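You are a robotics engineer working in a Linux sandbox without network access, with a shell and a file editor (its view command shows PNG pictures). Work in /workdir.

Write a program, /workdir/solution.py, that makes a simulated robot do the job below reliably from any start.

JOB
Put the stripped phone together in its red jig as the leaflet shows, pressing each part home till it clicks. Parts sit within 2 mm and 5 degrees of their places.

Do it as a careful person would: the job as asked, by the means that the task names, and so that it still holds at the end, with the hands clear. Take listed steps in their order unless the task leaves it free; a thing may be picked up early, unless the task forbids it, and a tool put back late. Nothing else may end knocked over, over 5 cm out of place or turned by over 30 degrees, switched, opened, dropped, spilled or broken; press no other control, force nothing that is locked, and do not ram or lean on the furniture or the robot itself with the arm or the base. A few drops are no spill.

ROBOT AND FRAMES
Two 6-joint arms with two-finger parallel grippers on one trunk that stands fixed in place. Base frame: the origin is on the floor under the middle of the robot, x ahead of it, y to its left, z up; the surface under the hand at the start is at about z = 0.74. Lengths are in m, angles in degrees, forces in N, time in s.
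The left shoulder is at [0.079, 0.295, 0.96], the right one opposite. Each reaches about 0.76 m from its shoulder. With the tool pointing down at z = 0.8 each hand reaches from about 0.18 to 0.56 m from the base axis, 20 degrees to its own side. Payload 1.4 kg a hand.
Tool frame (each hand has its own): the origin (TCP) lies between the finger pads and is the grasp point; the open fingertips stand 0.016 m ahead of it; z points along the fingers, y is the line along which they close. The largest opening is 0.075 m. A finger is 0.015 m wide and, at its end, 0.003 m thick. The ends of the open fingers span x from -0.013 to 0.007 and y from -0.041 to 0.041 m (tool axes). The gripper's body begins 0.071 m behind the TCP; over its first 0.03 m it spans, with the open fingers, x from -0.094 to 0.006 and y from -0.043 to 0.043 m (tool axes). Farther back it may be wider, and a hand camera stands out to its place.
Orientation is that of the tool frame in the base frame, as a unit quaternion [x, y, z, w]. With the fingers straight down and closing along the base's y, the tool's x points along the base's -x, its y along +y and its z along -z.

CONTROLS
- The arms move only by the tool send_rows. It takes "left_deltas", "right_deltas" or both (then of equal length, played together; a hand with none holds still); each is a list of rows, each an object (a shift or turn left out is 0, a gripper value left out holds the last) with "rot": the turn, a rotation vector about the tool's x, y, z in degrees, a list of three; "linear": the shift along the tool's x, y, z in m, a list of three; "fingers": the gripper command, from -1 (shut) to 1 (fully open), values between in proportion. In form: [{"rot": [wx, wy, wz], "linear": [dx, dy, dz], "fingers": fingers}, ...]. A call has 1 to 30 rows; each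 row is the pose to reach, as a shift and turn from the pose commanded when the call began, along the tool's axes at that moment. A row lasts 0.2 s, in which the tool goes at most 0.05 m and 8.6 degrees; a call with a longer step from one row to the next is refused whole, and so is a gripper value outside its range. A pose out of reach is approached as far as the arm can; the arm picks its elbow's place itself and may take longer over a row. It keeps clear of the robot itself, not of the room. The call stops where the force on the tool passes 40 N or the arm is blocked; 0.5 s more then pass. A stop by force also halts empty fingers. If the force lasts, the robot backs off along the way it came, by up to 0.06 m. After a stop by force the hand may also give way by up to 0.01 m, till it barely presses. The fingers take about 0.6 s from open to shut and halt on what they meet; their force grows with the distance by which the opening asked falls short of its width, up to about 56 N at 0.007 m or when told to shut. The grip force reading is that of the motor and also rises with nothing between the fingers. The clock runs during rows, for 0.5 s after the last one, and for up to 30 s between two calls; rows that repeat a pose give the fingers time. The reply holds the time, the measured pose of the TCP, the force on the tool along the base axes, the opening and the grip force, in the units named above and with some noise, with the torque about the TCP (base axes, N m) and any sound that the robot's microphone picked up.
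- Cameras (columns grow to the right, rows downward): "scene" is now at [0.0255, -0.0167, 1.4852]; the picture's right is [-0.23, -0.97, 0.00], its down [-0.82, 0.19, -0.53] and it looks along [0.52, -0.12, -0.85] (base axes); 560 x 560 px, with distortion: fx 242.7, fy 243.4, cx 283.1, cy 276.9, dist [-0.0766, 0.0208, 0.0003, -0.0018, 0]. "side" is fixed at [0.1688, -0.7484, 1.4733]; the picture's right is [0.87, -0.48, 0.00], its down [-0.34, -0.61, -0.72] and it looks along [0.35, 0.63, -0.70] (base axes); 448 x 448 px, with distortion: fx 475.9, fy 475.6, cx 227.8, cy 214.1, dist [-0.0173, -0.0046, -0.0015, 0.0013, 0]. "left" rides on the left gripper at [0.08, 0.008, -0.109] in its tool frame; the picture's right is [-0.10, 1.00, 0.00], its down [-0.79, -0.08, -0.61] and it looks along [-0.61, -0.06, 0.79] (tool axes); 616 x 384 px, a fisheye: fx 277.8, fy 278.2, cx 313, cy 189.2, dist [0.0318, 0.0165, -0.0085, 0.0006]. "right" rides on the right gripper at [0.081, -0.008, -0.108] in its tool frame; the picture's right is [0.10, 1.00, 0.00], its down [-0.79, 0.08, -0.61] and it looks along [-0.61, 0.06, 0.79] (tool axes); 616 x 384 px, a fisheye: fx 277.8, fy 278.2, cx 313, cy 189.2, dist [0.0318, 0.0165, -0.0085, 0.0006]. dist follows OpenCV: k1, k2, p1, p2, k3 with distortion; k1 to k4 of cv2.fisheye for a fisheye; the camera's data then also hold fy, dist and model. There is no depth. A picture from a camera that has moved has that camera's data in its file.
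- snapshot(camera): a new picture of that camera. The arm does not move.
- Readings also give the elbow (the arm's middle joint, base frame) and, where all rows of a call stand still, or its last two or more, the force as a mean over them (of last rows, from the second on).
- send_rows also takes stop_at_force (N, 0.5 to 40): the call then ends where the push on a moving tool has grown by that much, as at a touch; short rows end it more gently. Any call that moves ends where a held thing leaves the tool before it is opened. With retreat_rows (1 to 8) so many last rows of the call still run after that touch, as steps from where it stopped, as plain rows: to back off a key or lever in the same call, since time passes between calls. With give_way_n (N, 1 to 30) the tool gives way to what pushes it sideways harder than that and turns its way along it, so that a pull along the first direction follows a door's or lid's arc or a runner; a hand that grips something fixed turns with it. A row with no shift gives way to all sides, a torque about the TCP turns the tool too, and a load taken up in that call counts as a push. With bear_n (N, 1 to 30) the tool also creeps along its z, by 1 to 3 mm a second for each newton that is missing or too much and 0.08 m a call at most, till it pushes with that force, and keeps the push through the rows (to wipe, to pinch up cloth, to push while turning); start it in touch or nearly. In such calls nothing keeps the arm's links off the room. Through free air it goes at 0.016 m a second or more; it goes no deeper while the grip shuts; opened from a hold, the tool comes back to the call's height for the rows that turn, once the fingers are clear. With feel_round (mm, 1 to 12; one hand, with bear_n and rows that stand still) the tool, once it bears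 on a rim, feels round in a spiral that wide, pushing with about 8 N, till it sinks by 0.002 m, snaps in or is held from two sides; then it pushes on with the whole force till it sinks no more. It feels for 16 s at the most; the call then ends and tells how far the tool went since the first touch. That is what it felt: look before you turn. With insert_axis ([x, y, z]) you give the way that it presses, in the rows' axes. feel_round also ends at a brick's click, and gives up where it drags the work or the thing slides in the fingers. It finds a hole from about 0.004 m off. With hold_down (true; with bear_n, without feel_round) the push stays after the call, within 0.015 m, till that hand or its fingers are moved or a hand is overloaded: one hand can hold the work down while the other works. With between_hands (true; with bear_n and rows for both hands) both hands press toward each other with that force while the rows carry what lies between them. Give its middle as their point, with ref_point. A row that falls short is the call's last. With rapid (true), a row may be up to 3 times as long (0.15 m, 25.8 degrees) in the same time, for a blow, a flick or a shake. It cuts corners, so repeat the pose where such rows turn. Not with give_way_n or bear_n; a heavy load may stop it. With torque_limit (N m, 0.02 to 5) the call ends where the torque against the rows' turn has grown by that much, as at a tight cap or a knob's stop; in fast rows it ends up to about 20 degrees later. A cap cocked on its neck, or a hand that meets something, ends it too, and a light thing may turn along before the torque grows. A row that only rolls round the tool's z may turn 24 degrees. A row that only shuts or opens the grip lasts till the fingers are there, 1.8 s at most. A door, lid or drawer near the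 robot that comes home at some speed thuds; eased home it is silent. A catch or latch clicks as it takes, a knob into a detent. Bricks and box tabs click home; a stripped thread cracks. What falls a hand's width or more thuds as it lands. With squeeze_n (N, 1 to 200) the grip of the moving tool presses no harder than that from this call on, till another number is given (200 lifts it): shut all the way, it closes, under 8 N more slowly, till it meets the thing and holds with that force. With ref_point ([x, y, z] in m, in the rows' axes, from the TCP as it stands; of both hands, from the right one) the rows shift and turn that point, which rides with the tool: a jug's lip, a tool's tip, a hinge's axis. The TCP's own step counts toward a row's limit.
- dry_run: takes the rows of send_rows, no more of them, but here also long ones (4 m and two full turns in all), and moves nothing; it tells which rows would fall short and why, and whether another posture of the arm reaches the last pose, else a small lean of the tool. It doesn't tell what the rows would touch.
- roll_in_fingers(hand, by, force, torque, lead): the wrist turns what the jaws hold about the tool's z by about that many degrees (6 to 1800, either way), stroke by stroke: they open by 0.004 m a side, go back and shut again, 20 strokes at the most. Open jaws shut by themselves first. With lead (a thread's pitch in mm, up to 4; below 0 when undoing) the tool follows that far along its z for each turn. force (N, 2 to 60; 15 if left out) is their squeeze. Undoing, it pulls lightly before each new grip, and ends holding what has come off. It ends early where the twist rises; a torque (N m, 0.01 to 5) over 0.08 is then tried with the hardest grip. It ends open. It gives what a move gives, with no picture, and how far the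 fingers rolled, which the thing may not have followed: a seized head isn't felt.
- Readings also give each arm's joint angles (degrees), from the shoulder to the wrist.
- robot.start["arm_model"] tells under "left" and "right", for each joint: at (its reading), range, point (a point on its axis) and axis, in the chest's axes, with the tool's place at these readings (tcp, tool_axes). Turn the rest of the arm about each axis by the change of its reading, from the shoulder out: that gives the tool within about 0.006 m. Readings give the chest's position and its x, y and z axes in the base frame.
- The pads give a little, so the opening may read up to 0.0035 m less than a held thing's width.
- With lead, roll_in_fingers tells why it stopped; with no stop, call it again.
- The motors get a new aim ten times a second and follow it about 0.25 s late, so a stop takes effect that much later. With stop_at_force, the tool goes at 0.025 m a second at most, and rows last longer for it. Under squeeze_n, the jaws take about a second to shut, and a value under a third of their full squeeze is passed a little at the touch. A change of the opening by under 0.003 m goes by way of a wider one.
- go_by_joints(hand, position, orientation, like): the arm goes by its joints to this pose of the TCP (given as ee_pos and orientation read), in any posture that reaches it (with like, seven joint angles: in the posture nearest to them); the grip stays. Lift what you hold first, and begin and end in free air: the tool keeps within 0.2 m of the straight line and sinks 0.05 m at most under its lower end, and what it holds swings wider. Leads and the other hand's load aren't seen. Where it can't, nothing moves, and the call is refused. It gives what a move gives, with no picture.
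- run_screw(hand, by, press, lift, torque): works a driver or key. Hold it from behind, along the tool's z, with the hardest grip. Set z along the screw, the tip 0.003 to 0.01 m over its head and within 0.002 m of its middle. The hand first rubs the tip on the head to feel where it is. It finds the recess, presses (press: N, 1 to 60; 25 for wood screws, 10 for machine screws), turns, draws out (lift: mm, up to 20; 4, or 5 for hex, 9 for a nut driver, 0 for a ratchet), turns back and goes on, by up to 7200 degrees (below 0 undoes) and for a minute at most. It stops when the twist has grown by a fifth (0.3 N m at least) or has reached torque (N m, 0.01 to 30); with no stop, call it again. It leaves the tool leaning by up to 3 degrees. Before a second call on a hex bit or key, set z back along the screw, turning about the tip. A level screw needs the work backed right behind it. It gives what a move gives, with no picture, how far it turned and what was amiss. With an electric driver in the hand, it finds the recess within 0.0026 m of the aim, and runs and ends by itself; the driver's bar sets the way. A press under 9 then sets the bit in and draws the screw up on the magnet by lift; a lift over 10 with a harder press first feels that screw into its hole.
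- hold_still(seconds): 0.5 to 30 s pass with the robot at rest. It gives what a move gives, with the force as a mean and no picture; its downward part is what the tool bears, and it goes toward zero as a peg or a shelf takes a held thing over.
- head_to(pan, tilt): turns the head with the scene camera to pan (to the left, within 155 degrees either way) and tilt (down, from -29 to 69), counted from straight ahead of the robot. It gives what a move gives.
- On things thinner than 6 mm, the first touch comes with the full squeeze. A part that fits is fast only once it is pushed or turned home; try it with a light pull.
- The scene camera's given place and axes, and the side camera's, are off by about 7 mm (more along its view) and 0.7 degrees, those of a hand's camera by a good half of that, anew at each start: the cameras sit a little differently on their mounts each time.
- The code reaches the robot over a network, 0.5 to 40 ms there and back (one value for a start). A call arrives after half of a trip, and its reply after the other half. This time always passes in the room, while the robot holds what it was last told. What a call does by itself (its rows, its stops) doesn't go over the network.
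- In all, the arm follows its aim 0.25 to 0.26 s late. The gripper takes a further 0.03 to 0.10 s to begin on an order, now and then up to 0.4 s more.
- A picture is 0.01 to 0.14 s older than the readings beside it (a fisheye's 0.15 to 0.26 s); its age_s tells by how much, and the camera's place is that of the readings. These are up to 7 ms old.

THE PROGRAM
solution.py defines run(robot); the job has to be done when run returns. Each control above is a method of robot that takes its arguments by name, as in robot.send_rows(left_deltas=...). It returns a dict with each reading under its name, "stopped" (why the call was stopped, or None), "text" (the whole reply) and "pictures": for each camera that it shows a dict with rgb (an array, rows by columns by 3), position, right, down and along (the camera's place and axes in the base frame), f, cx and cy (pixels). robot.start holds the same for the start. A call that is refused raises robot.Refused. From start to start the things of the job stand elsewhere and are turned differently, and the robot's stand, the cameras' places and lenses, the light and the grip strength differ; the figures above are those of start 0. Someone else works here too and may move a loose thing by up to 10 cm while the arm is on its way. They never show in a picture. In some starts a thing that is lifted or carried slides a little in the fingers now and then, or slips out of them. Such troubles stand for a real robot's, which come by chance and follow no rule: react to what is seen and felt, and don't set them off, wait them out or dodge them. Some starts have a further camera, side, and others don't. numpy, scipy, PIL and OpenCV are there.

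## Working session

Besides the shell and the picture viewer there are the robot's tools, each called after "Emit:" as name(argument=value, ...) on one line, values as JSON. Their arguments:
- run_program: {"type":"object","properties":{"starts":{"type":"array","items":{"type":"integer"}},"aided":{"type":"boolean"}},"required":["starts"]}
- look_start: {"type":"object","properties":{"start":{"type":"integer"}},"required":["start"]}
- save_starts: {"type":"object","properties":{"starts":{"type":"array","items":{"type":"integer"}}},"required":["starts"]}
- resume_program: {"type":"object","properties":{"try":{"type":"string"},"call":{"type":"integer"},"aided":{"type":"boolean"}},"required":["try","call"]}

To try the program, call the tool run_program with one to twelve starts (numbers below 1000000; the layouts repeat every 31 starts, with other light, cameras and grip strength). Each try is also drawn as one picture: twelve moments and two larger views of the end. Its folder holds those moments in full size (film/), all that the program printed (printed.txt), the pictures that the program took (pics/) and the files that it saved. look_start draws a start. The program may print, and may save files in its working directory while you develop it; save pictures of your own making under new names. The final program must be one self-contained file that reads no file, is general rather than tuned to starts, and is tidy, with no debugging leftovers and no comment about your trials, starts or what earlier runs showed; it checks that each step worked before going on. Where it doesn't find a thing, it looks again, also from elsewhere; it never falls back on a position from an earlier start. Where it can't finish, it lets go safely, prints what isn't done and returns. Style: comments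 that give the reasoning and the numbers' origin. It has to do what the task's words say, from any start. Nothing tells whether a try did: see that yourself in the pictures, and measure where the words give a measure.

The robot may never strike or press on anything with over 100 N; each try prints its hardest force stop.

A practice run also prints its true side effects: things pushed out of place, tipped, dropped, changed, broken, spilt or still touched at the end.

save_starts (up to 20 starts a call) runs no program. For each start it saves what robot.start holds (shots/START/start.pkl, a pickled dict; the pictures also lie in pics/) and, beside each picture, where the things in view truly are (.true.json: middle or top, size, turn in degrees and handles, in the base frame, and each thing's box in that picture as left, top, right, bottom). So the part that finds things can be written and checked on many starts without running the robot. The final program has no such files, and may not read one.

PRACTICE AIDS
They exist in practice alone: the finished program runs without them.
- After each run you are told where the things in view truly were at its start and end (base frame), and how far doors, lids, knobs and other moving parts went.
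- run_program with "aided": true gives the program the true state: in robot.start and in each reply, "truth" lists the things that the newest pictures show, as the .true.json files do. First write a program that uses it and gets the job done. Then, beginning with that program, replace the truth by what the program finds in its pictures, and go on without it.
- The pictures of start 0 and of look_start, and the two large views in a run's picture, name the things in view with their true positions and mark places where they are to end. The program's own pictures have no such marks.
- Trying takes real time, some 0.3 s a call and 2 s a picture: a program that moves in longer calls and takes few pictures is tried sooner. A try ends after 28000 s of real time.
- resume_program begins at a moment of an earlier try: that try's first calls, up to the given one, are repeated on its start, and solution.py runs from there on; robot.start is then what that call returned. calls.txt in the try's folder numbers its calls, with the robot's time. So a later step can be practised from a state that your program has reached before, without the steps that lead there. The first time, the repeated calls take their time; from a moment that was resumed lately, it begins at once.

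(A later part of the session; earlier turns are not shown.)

Emit:
run_program(starts=[62,63,65,66,67,70,72,73,75,78,79,80])

```text
start 62: the program ran to its end; ended at 1145 s after 445 calls; force stops 0; side effects: none; picture: runs/029_start62/film.png
truly, at the start (base frame, m): main camera middle [0.437, 0.115, 0.755], turned -92.0 degrees; green main board middle [0.493, 0.175, 0.755], turned -92.0 degrees; copper shield middle [0.553, 0.049, 0.754], turned -92.0 degrees; blue charging board middle [0.489, 0.051, 0.754], turned -92.0 degrees; black loudspeaker middle [0.557, 0.173, 0.755], turned -92.0 degrees; white phone battery middle [0.424, -0.37, 0.755], turned -83.0 degrees; orange flex strip middle [0.436, -0.475, 0.754], turned -83.0 degrees; black board cover middle [0.553, 0.111, 0.756], turned -92.0 degrees; silver inner frame middle [0.517, -0.411, 0.756], turned -83.0 degrees; grey back panel middle [0.612, -0.4, 0.754], turned -83.0 degrees; twin lens bezel middle [0.491, 0.113, 0.754], turned -92.0 degrees; small parts rest middle [0.499, 0.113, 0.746], turned -92.0 degrees; large parts rest middle [0.521, -0.411, 0.746], turned -83.0 degrees; microscope head middle [0.51, -0.72, 0.818], turned -90.0 degrees; bare chassis middle [0.478, -0.14, 0.75], turned -90.0 degrees
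truly, at the end (base frame, m): green main board middle [0.486, -0.095, 0.752], turned -90.0 degrees; copper shield middle [0.49, -0.089, 0.754], turned -90.0 degrees; blue charging board middle [0.474, -0.194, 0.752], turned -90.0 degrees; black loudspeaker middle [0.495, -0.194, 0.753], turned -90.0 degrees; white phone battery middle [0.478, -0.149, 0.753], turned -90.0 degrees; orange flex strip middle [0.475, -0.149, 0.754], turned -90.0 degrees; black board cover middle [0.478, -0.095, 0.754], turned -90.0 degrees; silver inner frame middle [0.478, -0.14, 0.754], turned -90.0 degrees; grey back panel middle [0.478, -0.14, 0.758], turned -90.0 degrees; twin lens bezel middle [0.46, -0.092, 0.76], turned -90.0 degrees; large parts rest middle [0.517, -0.406, 0.746], turned -81.0 degrees; orange plug middle [0.379, 0.523, 0.745], turned -90.0 degrees; bare chassis middle [0.478, -0.14, 0.75], turned -90.0 degrees; small parts rest middle [0.499, 0.113, 0.746], turned -92.0 degrees; microscope head middle [0.51, -0.72, 0.818], turned -90.0 degrees
Setback: the main camera isn't there.
Setback: the main camera doesn't sit right in the fingers.
Setback: the fingers missed the back panel.
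All parts have clicked home.

start 63: the program ran to its end; ended at 1060 s after 394 calls; force stops 0; side effects: none; picture: runs/029_start63/film.png
truly, at the start (base frame, m): main camera middle [0.372, 0.195, 0.755], turned -111.0 degrees; macro camera middle [0.35, 0.137, 0.755], turned -111.0 degrees; green main board middle [0.445, 0.233, 0.755], turned -111.0 degrees; copper shield middle [0.46, 0.094, 0.754], turned -111.0 degrees; blue charging board middle [0.4, 0.118, 0.754], turned -111.0 degrees; black loudspeaker middle [0.505, 0.21, 0.755], turned -111.0 degrees; white phone battery middle [0.393, -0.245, 0.755], turned -102.0 degrees; orange flex strip middle [0.371, -0.349, 0.754], turned -102.0 degrees; black board cover middle [0.48, 0.153, 0.756], turned -111.0 degrees; silver inner frame middle [0.468, -0.314, 0.756], turned -102.0 degrees; grey back panel middle [0.562, -0.333, 0.754], turned -102.0 degrees; twin lens bezel middle [0.422, 0.175, 0.754], turned -111.0 degrees; small parts rest middle [0.43, 0.172, 0.746], turned -111.0 degrees; bare chassis middle [0.478, -0.09, 0.75], turned -90.0 degrees; orange plug middle [0.379, 0.573, 0.745], turned -90.0 degrees; large parts rest middle [0.472, -0.314, 0.746], turned -102.0 degrees
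truly, at the end (base frame, m): main camera middle [0.46, -0.034, 0.753], turned -91.0 degrees; green main board middle [0.486, -0.045, 0.752], turned -90.0 degrees; copper shield middle [0.49, -0.039, 0.754], turned -90.0 degrees; blue charging board middle [0.474, -0.144, 0.752], turned -90.0 degrees; black loudspeaker middle [0.495, -0.144, 0.753], turned -90.0 degrees; white phone battery middle [0.478, -0.099, 0.753], turned -90.0 degrees; orange flex strip middle [0.475, -0.099, 0.754], turned -90.0 degrees; black board cover middle [0.478, -0.045, 0.754], turned -90.0 degrees; silver inner frame middle [0.478, -0.09, 0.754], turned -90.0 degrees; grey back panel middle [0.478, -0.09, 0.758], turned -90.0 degrees; twin lens bezel middle [0.46, -0.042, 0.76], turned -90.0 degrees; large parts rest middle [0.472, -0.314, 0.746], turned -102.0 degrees; small parts rest middle [0.43, 0.173, 0.746], turned -111.0 degrees; orange plug middle [0.379, 0.573, 0.745], turned -90.0 degrees; bare chassis middle [0.478, -0.09, 0.75], turned -90.0 degrees; microscope head middle [0.51, -0.67, 0.818], turned -90.0 degrees
Setback: the right arm stopped: stopped in row 6 (right hand): the held thing left the tool; the commanded pose is now the measured one.
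Setback: the right arm stopped: stopped in row 5 (right hand): the held thing left the tool; the commanded pose is now the measured one.
All parts have clicked home.

start 65: the program ran to its end; ended at 1182 s after 473 calls; force stops 0; side effects: none; picture: runs/029_start65/film.png
truly, at the start (base frame, m): main camera middle [0.463, 0.225, 0.755], turned -120.0 degrees; green main board middle [0.541, 0.252, 0.755], turned -120.0 degrees; copper shield middle [0.535, 0.113, 0.754], turned -120.0 degrees; blue charging board middle [0.479, 0.144, 0.754], turned -120.0 degrees; black loudspeaker middle [0.596, 0.22, 0.755], turned -120.0 degrees; white phone battery middle [0.435, -0.278, 0.755], turned -100.0 degrees; orange flex strip middle [0.417, -0.383, 0.754], turned -100.0 degrees; black board cover middle [0.564, 0.168, 0.756], turned -120.0 degrees; silver inner frame middle [0.513, -0.345, 0.756], turned -100.0 degrees; grey back panel middle [0.607, -0.361, 0.754], turned -100.0 degrees; twin lens bezel middle [0.51, 0.198, 0.754], turned -120.0 degrees; large parts rest middle [0.517, -0.345, 0.746], turned -100.0 degrees; small parts rest middle [0.517, 0.194, 0.746], turned -120.0 degrees; microscope head middle [0.51, -0.67, 0.818], turned -90.0 degrees; bare chassis middle [0.478, -0.09, 0.75], turned -90.0 degrees
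truly, at the end (base frame, m): main camera middle [0.46, -0.034, 0.753], turned -90.0 degrees; green main board middle [0.486, -0.045, 0.752], turned -90.0 degrees; copper shield middle [0.49, -0.039, 0.754], turned -90.0 degrees; blue charging board middle [0.474, -0.144, 0.752], turned -89.0 degrees; black loudspeaker middle [0.495, -0.144, 0.753], turned -90.0 degrees; white phone battery middle [0.478, -0.099, 0.753], turned -90.0 degrees; orange flex strip middle [0.475, -0.099, 0.754], turned -90.0 degrees; black board cover middle [0.478, -0.045, 0.754], turned -91.0 degrees; silver inner frame middle [0.478, -0.09, 0.754], turned -90.0 degrees; grey back panel middle [0.478, -0.09, 0.758], turned -90.0 degrees; twin lens bezel middle [0.46, -0.042, 0.76], turned -90.0 degrees; large parts rest middle [0.5, -0.347, 0.746], turned -102.0 degrees; small parts rest middle [0.517, 0.194, 0.746], turned -120.0 degrees; orange plug middle [0.379, 0.573, 0.745], turned -90.0 degrees; bare chassis middle [0.478, -0.09, 0.75], turned -90.0 degrees; microscope head middle [0.51, -0.67, 0.818], turned -90.0 degrees
All parts have clicked home.

start 66: the program ran to its end; ended at 1042 s after 381 calls; force stops 0; side effects: none; picture: runs/029_start66/film.png
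truly, at the start (base frame, m): main camera middle [0.406, 0.071, 0.755], turned -60.0 degrees; macro camera middle [0.438, 0.017, 0.755], turned -60.0 degrees; green main board middle [0.422, 0.152, 0.755], turned -60.0 degrees; copper shield middle [0.54, 0.077, 0.754], turned -60.0 degrees; vibration motor middle [0.375, 0.124, 0.755], turned -60.0 degrees; blue charging board middle [0.484, 0.045, 0.754], turned -60.0 degrees; black loudspeaker middle [0.477, 0.184, 0.755], turned -60.0 degrees; white phone battery middle [0.313, -0.355, 0.755], turned -81.0 degrees; orange flex strip middle [0.329, -0.46, 0.754], turned -81.0 degrees; black board cover middle [0.507, 0.129, 0.756], turned -60.0 degrees; silver inner frame middle [0.408, -0.393, 0.756], turned -81.0 degrees; grey back panel middle [0.503, -0.379, 0.754], turned -81.0 degrees; twin lens bezel middle [0.453, 0.098, 0.754], turned -60.0 degrees; small parts rest middle [0.46, 0.102, 0.746], turned -60.0 degrees; bare chassis middle [0.478, -0.14, 0.75], turned -90.0 degrees; orange plug middle [0.379, 0.523, 0.745], turned -90.0 degrees
truly, at the end (base frame, m): main camera middle [0.46, -0.084, 0.753], turned -90.0 degrees; macro camera middle [0.46, -0.1, 0.753], turned -90.0 degrees; green main board middle [0.486, -0.095, 0.752], turned -90.0 degrees; copper shield middle [0.49, -0.089, 0.754], turned -90.0 degrees; blue charging board middle [0.474, -0.194, 0.752], turned -90.0 degrees; black loudspeaker middle [0.495, -0.194, 0.753], turned -90.0 degrees; white phone battery middle [0.478, -0.149, 0.753], turned -90.0 degrees; orange flex strip middle [0.475, -0.149, 0.754], turned -90.0 degrees; black board cover middle [0.478, -0.095, 0.754], turned -90.0 degrees; silver inner frame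 middle [0.478, -0.14, 0.754], turned -91.0 degrees; grey back panel middle [0.478, -0.14, 0.758], turned -90.0 degrees; twin lens bezel middle [0.46, -0.092, 0.76], turned -90.0 degrees; large parts rest middle [0.412, -0.392, 0.746], turned -81.0 degrees; orange plug middle [0.379, 0.523, 0.745], turned -90.0 degrees; bare chassis middle [0.478, -0.14, 0.75], turned -90.0 degrees; small parts rest middle [0.46, 0.102, 0.746], turned -60.0 degrees
Setback: the right arm stopped: stopped in row 15 (right hand): the held thing left the tool; the commanded pose is now the measured one.
All parts have clicked home.

start 67: the program ran to its end; ended at 1046 s after 399 calls; force stops 0; side effects: none; picture: runs/029_start67/film.png
truly, at the start (base frame, m): main camera middle [0.481, 0.222, 0.755], turned -126.0 degrees; macro camera middle [0.444, 0.172, 0.755], turned -126.0 degrees; green main board middle [0.561, 0.241, 0.755], turned -126.0 degrees; copper shield middle [0.54, 0.103, 0.754], turned -126.0 degrees; blue charging board middle [0.488, 0.141, 0.754], turned -126.0 degrees; black loudspeaker middle [0.613, 0.203, 0.755], turned -126.0 degrees; white phone battery middle [0.372, -0.331, 0.755], turned -77.0 degrees; orange flex strip middle [0.395, -0.434, 0.754], turned -77.0 degrees; black board cover middle [0.575, 0.154, 0.756], turned -126.0 degrees; silver inner frame middle [0.47, -0.363, 0.756], turned -77.0 degrees; grey back panel middle [0.563, -0.342, 0.754], turned -77.0 degrees; twin lens bezel middle [0.524, 0.191, 0.754], turned -126.0 degrees; large parts rest middle [0.473, -0.362, 0.746], turned -77.0 degrees; small parts rest middle [0.531, 0.186, 0.746], turned -126.0 degrees; microscope head middle [0.56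, -0.67, 0.818], turned -90.0 degrees; orange plug middle [0.429, 0.573, 0.745], turned -90.0 degrees
truly, at the end (base frame, m): main camera middle [0.51, -0.034, 0.753], turned -90.0 degrees; green main board middle [0.536, -0.045, 0.752], turned -90.0 degrees; copper shield middle [0.54, -0.039, 0.754], turned -90.0 degrees; blue charging board middle [0.524, -0.144, 0.752], turned -90.0 degrees; black loudspeaker middle [0.545, -0.144, 0.753], turned -90.0 degrees; white phone battery middle [0.528, -0.099, 0.753], turned -90.0 degrees; orange flex strip middle [0.525, -0.099, 0.754], turned -90.0 degrees; black board cover middle [0.528, -0.045, 0.754], turned -90.0 degrees; silver inner frame middle [0.528, -0.09, 0.754], turned -90.0 degrees; grey back panel middle [0.528, -0.09, 0.758], turned -91.0 degrees; twin lens bezel middle [0.511, -0.042, 0.76], turned -90.0 degrees; large parts rest middle [0.47, -0.363, 0.746], turned -71.0 degrees; small parts rest middle [0.531, 0.186, 0.746], turned -126.0 degrees; orange plug middle [0.429, 0.573, 0.745], turned -90.0 degrees; bare chassis middle [0.528, -0.09, 0.75], turned -90.0 degrees; microscope head middle [0.56, -0.67, 0.818], turned -90.0 degrees
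All parts have clicked home.

start 70: the program ran to its end; ended at 1135 s after 457 calls; force stops 0; side effects: none; picture: runs/029_start70/film.png
truly, at the start (base frame, m): main camera middle [0.451, 0.112, 0.755], turned -89.0 degrees; macro camera middle [0.452, 0.05, 0.755], turned -89.0 degrees; green main board middle [0.505, 0.174, 0.755], turned -89.0 degrees; copper shield middle [0.57, 0.051, 0.754], turned -89.0 degrees; vibration motor middle [0.451, 0.174, 0.755], turned -89.0 degrees; blue charging board middle [0.506, 0.05, 0.754], turned -89.0 degrees; black loudspeaker middle [0.569, 0.175, 0.755], turned -89.0 degrees; white phone battery middle [0.378, -0.384, 0.755], turned -64.0 degrees; orange flex strip middle [0.424, -0.479, 0.754], turned -64.0 degrees; black board cover middle [0.567, 0.113, 0.756], turned -89.0 degrees; silver inner frame middle [0.479, -0.392, 0.756], turned -64.0 degrees; grey back panel middle [0.566, -0.349, 0.754], turned -64.0 degrees; twin lens bezel middle [0.505, 0.112, 0.754], turned -89.0 degrees; small parts rest middle [0.513, 0.112, 0.746], turned -89.0 degrees; bare chassis middle [0.478, -0.14, 0.75], turned -90.0 degrees; orange plug middle [0.379, 0.523, 0.745], turned -90.0 degrees
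truly, at the end (base frame, m): main camera middle [0.46, -0.084, 0.753], turned -89.0 degrees; green main board middle [0.486, -0.095, 0.752], turned -90.0 degrees; copper shield middle [0.49, -0.089, 0.754], turned -90.0 degrees; blue charging board middle [0.474, -0.194, 0.752], turned -90.0 degrees; black loudspeaker middle [0.495, -0.194, 0.753], turned -90.0 degrees; white phone battery middle [0.478, -0.149, 0.753], turned -90.0 degrees; orange flex strip middle [0.475, -0.149, 0.754], turned -90.0 degrees; black board cover middle [0.478, -0.095, 0.754], turned -91.0 degrees; silver inner frame middle [0.478, -0.14, 0.754], turned -90.0 degrees; grey back panel middle [0.478, -0.14, 0.758], turned -90.0 degrees; twin lens bezel middle [0.46, -0.092, 0.76], turned -90.0 degrees; large parts rest middle [0.483, -0.39, 0.746], turned -64.0 degrees; orange plug middle [0.379, 0.523, 0.745], turned -90.0 degrees; bare chassis middle [0.478, -0.14, 0.75], turned -90.0 degrees; small parts rest middle [0.507, 0.111, 0.746], turned -91.0 degrees; microscope head middle [0.51, -0.72, 0.818], turned -90.0 degrees
All parts have clicked home.

start 72: the program ran to its end; ended at 942 s after 365 calls; force stops 0; side effects: none; picture: runs/029_start72/film.png
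truly, at the start (base frame, m): main camera middle [0.367, 0.093, 0.755], turned -94.0 degrees; macro camera middle [0.363, 0.031, 0.755], turned -94.0 degrees; green main board middle [0.425, 0.151, 0.755], turned -94.0 degrees; copper shield middle [0.48, 0.023, 0.754], turned -94.0 degrees; vibration motor middle [0.372, 0.155, 0.755], turned -94.0 degrees; blue charging board middle [0.417, 0.027, 0.754], turned -94.0 degrees; black loudspeaker middle [0.489, 0.147, 0.755], turned -94.0 degrees; white phone battery middle [0.367, -0.362, 0.755], turned -77.0 degrees; orange flex strip middle [0.391, -0.465, 0.754], turned -77.0 degrees; black board cover middle [0.483, 0.085, 0.756], turned -94.0 degrees; silver inner frame middle [0.464, -0.393, 0.756], turned -77.0 degrees; grey back panel middle [0.558, -0.371, 0.754], turned -77.0 degrees; twin lens bezel middle [0.421, 0.089, 0.754], turned -94.0 degrees; bare chassis middle [0.478, -0.14, 0.75], turned -90.0 degrees; small parts rest middle [0.429, 0.089, 0.746], turned -94.0 degrees; orange plug middle [0.379, 0.523, 0.745], turned -90.0 degrees
truly, at the end (base frame, m): main camera middle [0.46, -0.084, 0.753], turned -91.0 degrees; macro camera middle [0.46, -0.1, 0.753], turned -91.0 degrees; green main board middle [0.486, -0.095, 0.752], turned -91.0 degrees; copper shield middle [0.49, -0.089, 0.754], turned -90.0 degrees; vibration motor middle [0.457, -0.194, 0.752], turned -84.0 degrees; blue charging board middle [0.474, -0.194, 0.752], turned -91.0 degrees; black loudspeaker middle [0.495, -0.194, 0.753], turned -93.0 degrees; white phone battery middle [0.478, -0.149, 0.753], turned -90.0 degrees; orange flex strip middle [0.475, -0.149, 0.754], turned -90.0 degrees; black board cover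 middle [0.478, -0.095, 0.754], turned -91.0 degrees; silver inner frame middle [0.478, -0.14, 0.754], turned -91.0 degrees; grey back panel middle [0.478, -0.14, 0.758], turned -90.0 degrees; twin lens bezel middle [0.46, -0.092, 0.76], turned -90.0 degrees; large parts rest middle [0.468, -0.392, 0.746], turned -77.0 degrees; orange plug middle [0.379, 0.523, 0.745], turned -90.0 degrees; bare chassis middle [0.478, -0.14, 0.75], turned -90.0 degrees
All parts have clicked home.

start 73: the program ran to its end; ended at 954 s after 371 calls; force stops 0; side effects: none; picture: runs/029_start73/film.png
truly, at the start (base frame, m): main camera middle [0.4, 0.168, 0.755], turned -108.0 degrees; macro camera middle [0.38, 0.109, 0.755], turned -108.0 degrees; green main board middle [0.471, 0.21, 0.755], turned -108.0 degrees; copper shield middle [0.492, 0.072, 0.754], turned -108.0 degrees; vibration motor middle [0.419, 0.227, 0.755], turned -108.0 degrees; blue charging board middle [0.431, 0.092, 0.754], turned -108.0 degrees; black loudspeaker middle [0.531, 0.189, 0.755], turned -108.0 degrees; white phone battery middle [0.395, -0.332, 0.755], turned -92.0 degrees; orange flex strip middle [0.391, -0.438, 0.754], turned -92.0 degrees; black board cover middle [0.51, 0.131, 0.756], turned -108.0 degrees; silver inner frame middle [0.481, -0.388, 0.756], turned -92.0 degrees; grey back panel middle [0.577, -0.392, 0.754], turned -92.0 degrees; twin lens bezel middle [0.451, 0.151, 0.754], turned -108.0 degrees; small parts rest middle [0.459, 0.148, 0.746], turned -108.0 degrees; bare chassis middle [0.478, -0.14, 0.75], turned -90.0 degrees; orange plug middle [0.379, 0.523, 0.745], turned -90.0 degrees
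truly, at the end (base frame, m): main camera middle [0.46, -0.084, 0.753], turned 89.0 degrees; green main board middle [0.486, -0.095, 0.752], turned -90.0 degrees; copper shield middle [0.49, -0.089, 0.754], turned -90.0 degrees; blue charging board middle [0.474, -0.194, 0.752], turned -91.0 degrees; black loudspeaker middle [0.495, -0.194, 0.753], turned -90.0 degrees; white phone battery middle [0.478, -0.149, 0.753], turned -90.0 degrees; orange flex strip middle [0.475, -0.149, 0.754], turned -90.0 degrees; black board cover middle [0.478, -0.095, 0.754], turned -90.0 degrees; silver inner frame middle [0.478, -0.14, 0.754], turned -90.0 degrees; grey back panel middle [0.478, -0.14, 0.758], turned -90.0 degrees; twin lens bezel middle [0.46, -0.092, 0.76], turned -91.0 degrees; large parts rest middle [0.485, -0.388, 0.746], turned -92.0 degrees; orange plug middle [0.379, 0.523, 0.745], turned -90.0 degrees; bare chassis middle [0.478, -0.14, 0.75], turned -90.0 degrees; small parts rest middle [0.459, 0.148, 0.746], turned -108.0 degrees; microscope head middle [0.51, -0.72, 0.818], turned -90.0 degrees
Setback: the main camera isn't there.
All parts have clicked home.

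start 75: the program ran to its end; ended at 1035 s after 389 calls; force stops 0; side effects: none; picture: runs/029_start75/film.png
truly, at the start (base frame, m): main camera middle [0.418, 0.138, 0.755], turned -55.0 degrees; green main board middle [0.426, 0.22, 0.755], turned -55.0 degrees; copper shield middle [0.55, 0.156, 0.754], turned -55.0 degrees; vibration motor middle [0.382, 0.189, 0.755], turned -55.0 degrees; blue charging board middle [0.498, 0.119, 0.754], turned -55.0 degrees; black loudspeaker middle [0.478, 0.257, 0.755], turned -55.0 degrees; white phone battery middle [0.39, -0.341, 0.755], turned -68.0 degrees; orange flex strip middle [0.43, -0.44, 0.754], turned -68.0 degrees; black board cover middle [0.512, 0.206, 0.756], turned -55.0 degrees; silver inner frame middle [0.491, -0.357, 0.756], turned -68.0 degrees; grey back panel middle [0.58, -0.321, 0.754], turned -68.0 degrees; twin lens bezel middle [0.462, 0.17, 0.754], turned -55.0 degrees; small parts rest middle [0.468, 0.174, 0.746], turned -55.0 degrees; large parts rest middle [0.495, -0.355, 0.746], turned -68.0 degrees; microscope head middle [0.51, -0.67, 0.818], turned -90.0 degrees; bare chassis middle [0.478, -0.09, 0.75], turned -90.0 degrees
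truly, at the end (base frame, m): main camera middle [0.46, -0.034, 0.753], turned -90.0 degrees; macro camera middle [0.46, -0.05, 0.753], turned -90.0 degrees; green main board middle [0.486, -0.045, 0.752], turned -90.0 degrees; copper shield middle [0.49, -0.039, 0.754], turned -89.0 degrees; blue charging board middle [0.475, -0.144, 0.752], turned -90.0 degrees; black loudspeaker middle [0.495, -0.144, 0.753], turned -89.0 degrees; white phone battery middle [0.478, -0.099, 0.753], turned -90.0 degrees; orange flex strip middle [0.475, -0.099, 0.754], turned -90.0 degrees; black board cover middle [0.478, -0.045, 0.754], turned -90.0 degrees; silver inner frame middle [0.478, -0.09, 0.754], turned -90.0 degrees; grey back panel middle [0.478, -0.09, 0.758], turned -90.0 degrees; twin lens bezel middle [0.46, -0.042, 0.76], turned -90.0 degrees; large parts rest middle [0.495, -0.355, 0.746], turned -68.0 degrees; small parts rest middle [0.468, 0.174, 0.746], turned -55.0 degrees; orange plug middle [0.379, 0.573, 0.745], turned -90.0 degrees; bare chassis middle [0.478, -0.09, 0.75], turned -90.0 degrees
Setback: the left arm stopped: stopped in row 15 (left hand): the held thing left the tool; the commanded pose is now the measured one.
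All parts have clicked home.

start 78: the program ran to its end; ended at 1533 s after 625 calls; force stops 0; side effects: none; picture: runs/029_start78/film.png
truly, at the start (base frame, m): main camera middle [0.457, 0.213, 0.755], turned -96.0 degrees; green main board middle [0.518, 0.269, 0.755], turned -96.0 degrees; copper shield middle [0.568, 0.139, 0.754], turned -96.0 degrees; blue charging board middle [0.505, 0.146, 0.754], turned -96.0 degrees; black loudspeaker middle [0.581, 0.262, 0.755], turned -96.0 degrees; white phone battery middle [0.374, -0.295, 0.755], turned -63.0 degrees; orange flex strip middle [0.422, -0.39, 0.754], turned -63.0 degrees; black board cover middle [0.573, 0.201, 0.756], turned -96.0 degrees; silver inner frame middle [0.476, -0.302, 0.756], turned -63.0 degrees; grey back panel middle [0.562, -0.259, 0.754], turned -63.0 degrees; twin lens bezel middle [0.511, 0.208, 0.754], turned -96.0 degrees; large parts rest middle [0.48, -0.3, 0.746], turned -63.0 degrees; small parts rest middle [0.519, 0.207, 0.746], turned -96.0 degrees; microscope head middle [0.51, -0.62, 0.818], turned -90.0 degrees; bare chassis middle [0.478, -0.04, 0.75], turned -90.0 degrees; orange plug middle [0.379, 0.623, 0.745], turned -90.0 degrees
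truly, at the end (base frame, m): main camera middle [0.46, 0.016, 0.753], turned -90.0 degrees; green main board middle [0.486, 0.005, 0.752], turned -90.0 degrees; copper shield middle [0.49, 0.011, 0.754], turned -90.0 degrees; blue charging board middle [0.474, -0.094, 0.752], turned -90.0 degrees; black loudspeaker middle [0.495, -0.094, 0.753], turned -90.0 degrees; white phone battery middle [0.478, -0.049, 0.753], turned -90.0 degrees; orange flex strip middle [0.475, -0.049, 0.754], turned -90.0 degrees; black board cover middle [0.478, 0.005, 0.754], turned -90.0 degrees; silver inner frame middle [0.478, -0.04, 0.754], turned -90.0 degrees; grey back panel middle [0.478, -0.04, 0.758], turned -90.0 degrees; twin lens bezel middle [0.46, 0.008, 0.76], turned -90.0 degrees; large parts rest middle [0.48, -0.3, 0.746], turned -63.0 degrees; small parts rest middle [0.519, 0.207, 0.746], turned -96.0 degrees; orange plug middle [0.379, 0.623, 0.745], turned -90.0 degrees; bare chassis middle [0.478, -0.04, 0.75], turned -90.0 degrees; microscope head middle [0.51, -0.62, 0.818], turned -90.0 degrees
Setback: the right arm stopped: stopped in row 6 (right hand): the held thing left the tool; the commanded pose is now the measured one.
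All parts have clicked home.

start 79: the program ran to its end; ended at 1920 s after 848 calls; force stops 0; side effects: none; picture: runs/029_start79/film.png
truly, at the start (base frame, m): main camera middle [0.459, 0.048, 0.755], turned -69.0 degrees; green main board middle [0.488, 0.125, 0.755], turned -69.0 degrees; copper shield middle [0.591, 0.032, 0.754], turned -69.0 degrees; vibration motor middle [0.437, 0.106, 0.755], turned -69.0 degrees; blue charging board middle [0.532, 0.009, 0.754], turned -69.0 degrees; black loudspeaker middle [0.547, 0.148, 0.755], turned -69.0 degrees; white phone battery middle [0.492, -0.294, 0.755], turned -112.0 degrees; orange flex strip middle [0.452, -0.392, 0.754], turned -112.0 degrees; black board cover middle [0.568, 0.089, 0.756], turned -69.0 degrees; silver inner frame middle [0.554, -0.375, 0.756], turned -112.0 degrees; grey back panel middle [0.642, -0.412, 0.754], turned -112.0 degrees; twin lens bezel middle [0.51, 0.067, 0.754], turned -69.0 degrees; small parts rest middle [0.517, 0.07, 0.746], turned -69.0 degrees; bare chassis middle [0.578, -0.14, 0.75], turned -90.0 degrees; large parts rest middle [0.557, -0.377, 0.746], turned -112.0 degrees
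truly, at the end (base frame, m): main camera middle [0.567, -0.084, 0.753], turned 89.0 degrees; macro camera middle [0.567, -0.1, 0.753], turned -90.0 degrees; green main board middle [0.593, -0.095, 0.754], turned -92.0 degrees; copper shield middle [0.587, -0.089, 0.756], turned -90.0 degrees; vibration motor middle [0.423, 0.118, 0.755], turned -70.0 degrees; blue charging board middle [0.516, 0.019, 0.754], turned -70.0 degrees; black loudspeaker middle [0.534, 0.158, 0.755], turned -70.0 degrees; white phone battery middle [0.492, -0.294, 0.755], turned -112.0 degrees; orange flex strip middle [0.452, -0.392, 0.754], turned -112.0 degrees; black board cover middle [0.553, 0.098, 0.756], turned -70.0 degrees; silver inner frame middle [0.554, -0.375, 0.756], turned -112.0 degrees; grey back panel middle [0.642, -0.412, 0.754], turned -112.0 degrees; twin lens bezel middle [0.495, 0.078, 0.754], turned -70.0 degrees; large parts rest middle [0.557, -0.377, 0.746], turned -112.0 degrees; orange plug middle [0.479, 0.523, 0.745], turned -90.0 degrees; bare chassis middle [0.585, -0.14, 0.751], turned -90.0 degrees
Setback: the main camera isn't there.
Setback: the fingers missed the copper shield.
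Setback: the fingers missed the copper shield.
Setback: the fingers missed the copper shield.
Not fitted: copper shield, loudspeaker, charging board, vibration motor, battery, flex strip, board cover, inner frame, back panel, lens bezel

start 80: the program ran to its end; ended at 994 s after 393 calls; force stops 0; side effects: none; picture: runs/029_start80/film.png
truly, at the start (base frame, m): main camera middle [0.378, 0.169, 0.755], turned -103.0 degrees; macro camera middle [0.364, 0.108, 0.755], turned -103.0 degrees; green main board middle [0.445, 0.217, 0.755], turned -103.0 degrees; copper shield middle [0.479, 0.081, 0.754], turned -103.0 degrees; vibration motor middle [0.392, 0.229, 0.755], turned -103.0 degrees; blue charging board middle [0.416, 0.096, 0.754], turned -103.0 degrees; black loudspeaker middle [0.507, 0.202, 0.755], turned -103.0 degrees; white phone battery middle [0.461, -0.298, 0.755], turned -85.0 degrees; orange flex strip middle [0.47, -0.403, 0.754], turned -85.0 degrees; black board cover middle [0.491, 0.142, 0.756], turned -103.0 degrees; silver inner frame middle [0.553, -0.342, 0.756], turned -85.0 degrees; grey back panel middle [0.649, -0.333, 0.754], turned -85.0 degrees; twin lens bezel middle [0.431, 0.156, 0.754], turned -103.0 degrees; small parts rest middle [0.438, 0.155, 0.746], turned -103.0 degrees; large parts rest middle [0.557, -0.341, 0.746], turned -85.0 degrees; microscope head middle [0.51, -0.67, 0.818], turned -90.0 degrees
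truly, at the end (base frame, m): main camera middle [0.46, -0.034, 0.753], turned -90.0 degrees; macro camera middle [0.46, -0.05, 0.753], turned -90.0 degrees; green main board middle [0.486, -0.045, 0.752], turned -90.0 degrees; copper shield middle [0.49, -0.039, 0.754], turned -90.0 degrees; vibration motor middle [0.457, -0.144, 0.752], turned -98.0 degrees; blue charging board middle [0.474, -0.144, 0.752], turned -91.0 degrees; black loudspeaker middle [0.495, -0.144, 0.753], turned -90.0 degrees; white phone battery middle [0.478, -0.099, 0.753], turned -90.0 degrees; orange flex strip middle [0.475, -0.099, 0.754], turned -90.0 degrees; black board cover middle [0.478, -0.045, 0.754], turned -91.0 degrees; silver inner frame middle [0.478, -0.09, 0.754], turned -90.0 degrees; grey back panel middle [0.478, -0.09, 0.758], turned -90.0 degrees; twin lens bezel middle [0.46, -0.042, 0.76], turned -90.0 degrees; large parts rest middle [0.538, -0.337, 0.746], turned -84.0 degrees; small parts rest middle [0.438, 0.155, 0.746], turned -103.0 degrees; orange plug middle [0.379, 0.573, 0.745], turned -90.0 degrees
All parts have clicked home.
```

```bash
cd /workdir; cmp solution.py dev/final_v1.py && echo same; ls runs/029_start79 | head; ls runs/029_start79/pics | wc -l; cat runs/029_start79/printed.txt; sed -n 1,6p runs/029_start79/calls.txt | cut -c1-200; echo; echo "motor yaw offsets at a snap:"; for f in runs/02[0-8]_*/notes.txt; do awk '/=====/{on=index($0,"motor")} on&&/HOME\?.*snap/' $f; done | sed -e 's/.*TRUTH \[//' -e 's/\].*//' | awk '{printf "%s ",$3}'; echo
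```

```text
same
calls.txt
film
film.png
pics
printed.txt
solution.py
334
Setback: the main camera isn't there.
Setback: the fingers missed the copper shield.
Setback: the fingers missed the copper shield.
Setback: the fingers missed the copper shield.
Not fitted: copper shield, loudspeaker, charging board, vibration motor, battery, flex strip, board cover, inner frame, back panel, lens bezel
1 2.2 s go_by_joints
2 3.9 s go_by_joints
3 4.0 s snapshot
4 40.1 s send_rows
5 40.1 s snapshot
6 44.5 s send_rows

motor yaw offsets at a snap:
8. 2. 4. -2. 1. 1. 0. 1. -2. -3. 0. 2. 0. -1. -2. 0. -1. 4. -1. 1. 5. 17. 16. 3. -2. -1. -3. 0. -3. -4. 2. 2. -2. -3. 0. 87. 
```

View /workdir/runs/029_start79/film.png

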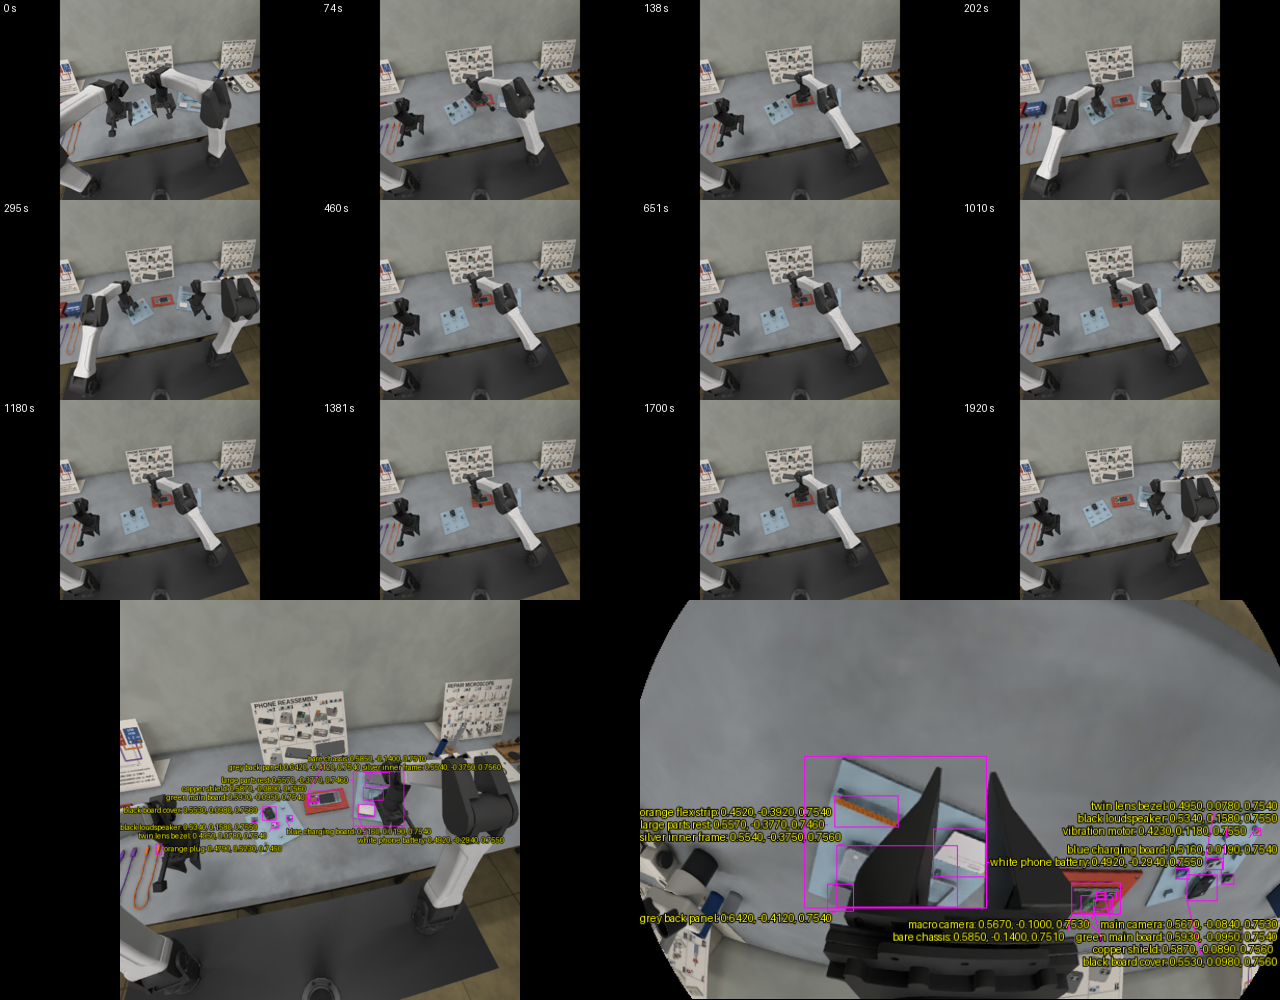

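```bash
cd /workdir; ls; ls runs | tail -20; cat runs/029_start79/printed.txt | head -60; wc -l runs/029_start79/calls.txt
```

```text
dev
ds
ds2
ds3
pics
runs
shots
solution.py
src
start0
tr.py
027_start33
027_start45
028_start14
028_start2
028_start20
028_start28
028_start7
028_start9
029_start62
029_start63
029_start65
029_start66
029_start67
029_start70
029_start72
029_start73
029_start75
029_start78
029_start79
029_start80
Setback: the main camera isn't there.
Setback: the fingers missed the copper shield.
Setback: the fingers missed the copper shield.
Setback: the fingers missed the copper shield.
Not fitted: copper shield, loudspeaker, charging board, vibration motor, battery, flex strip, board cover, inner frame, back panel, lens bezel
848 runs/029_start79/calls.txt
```

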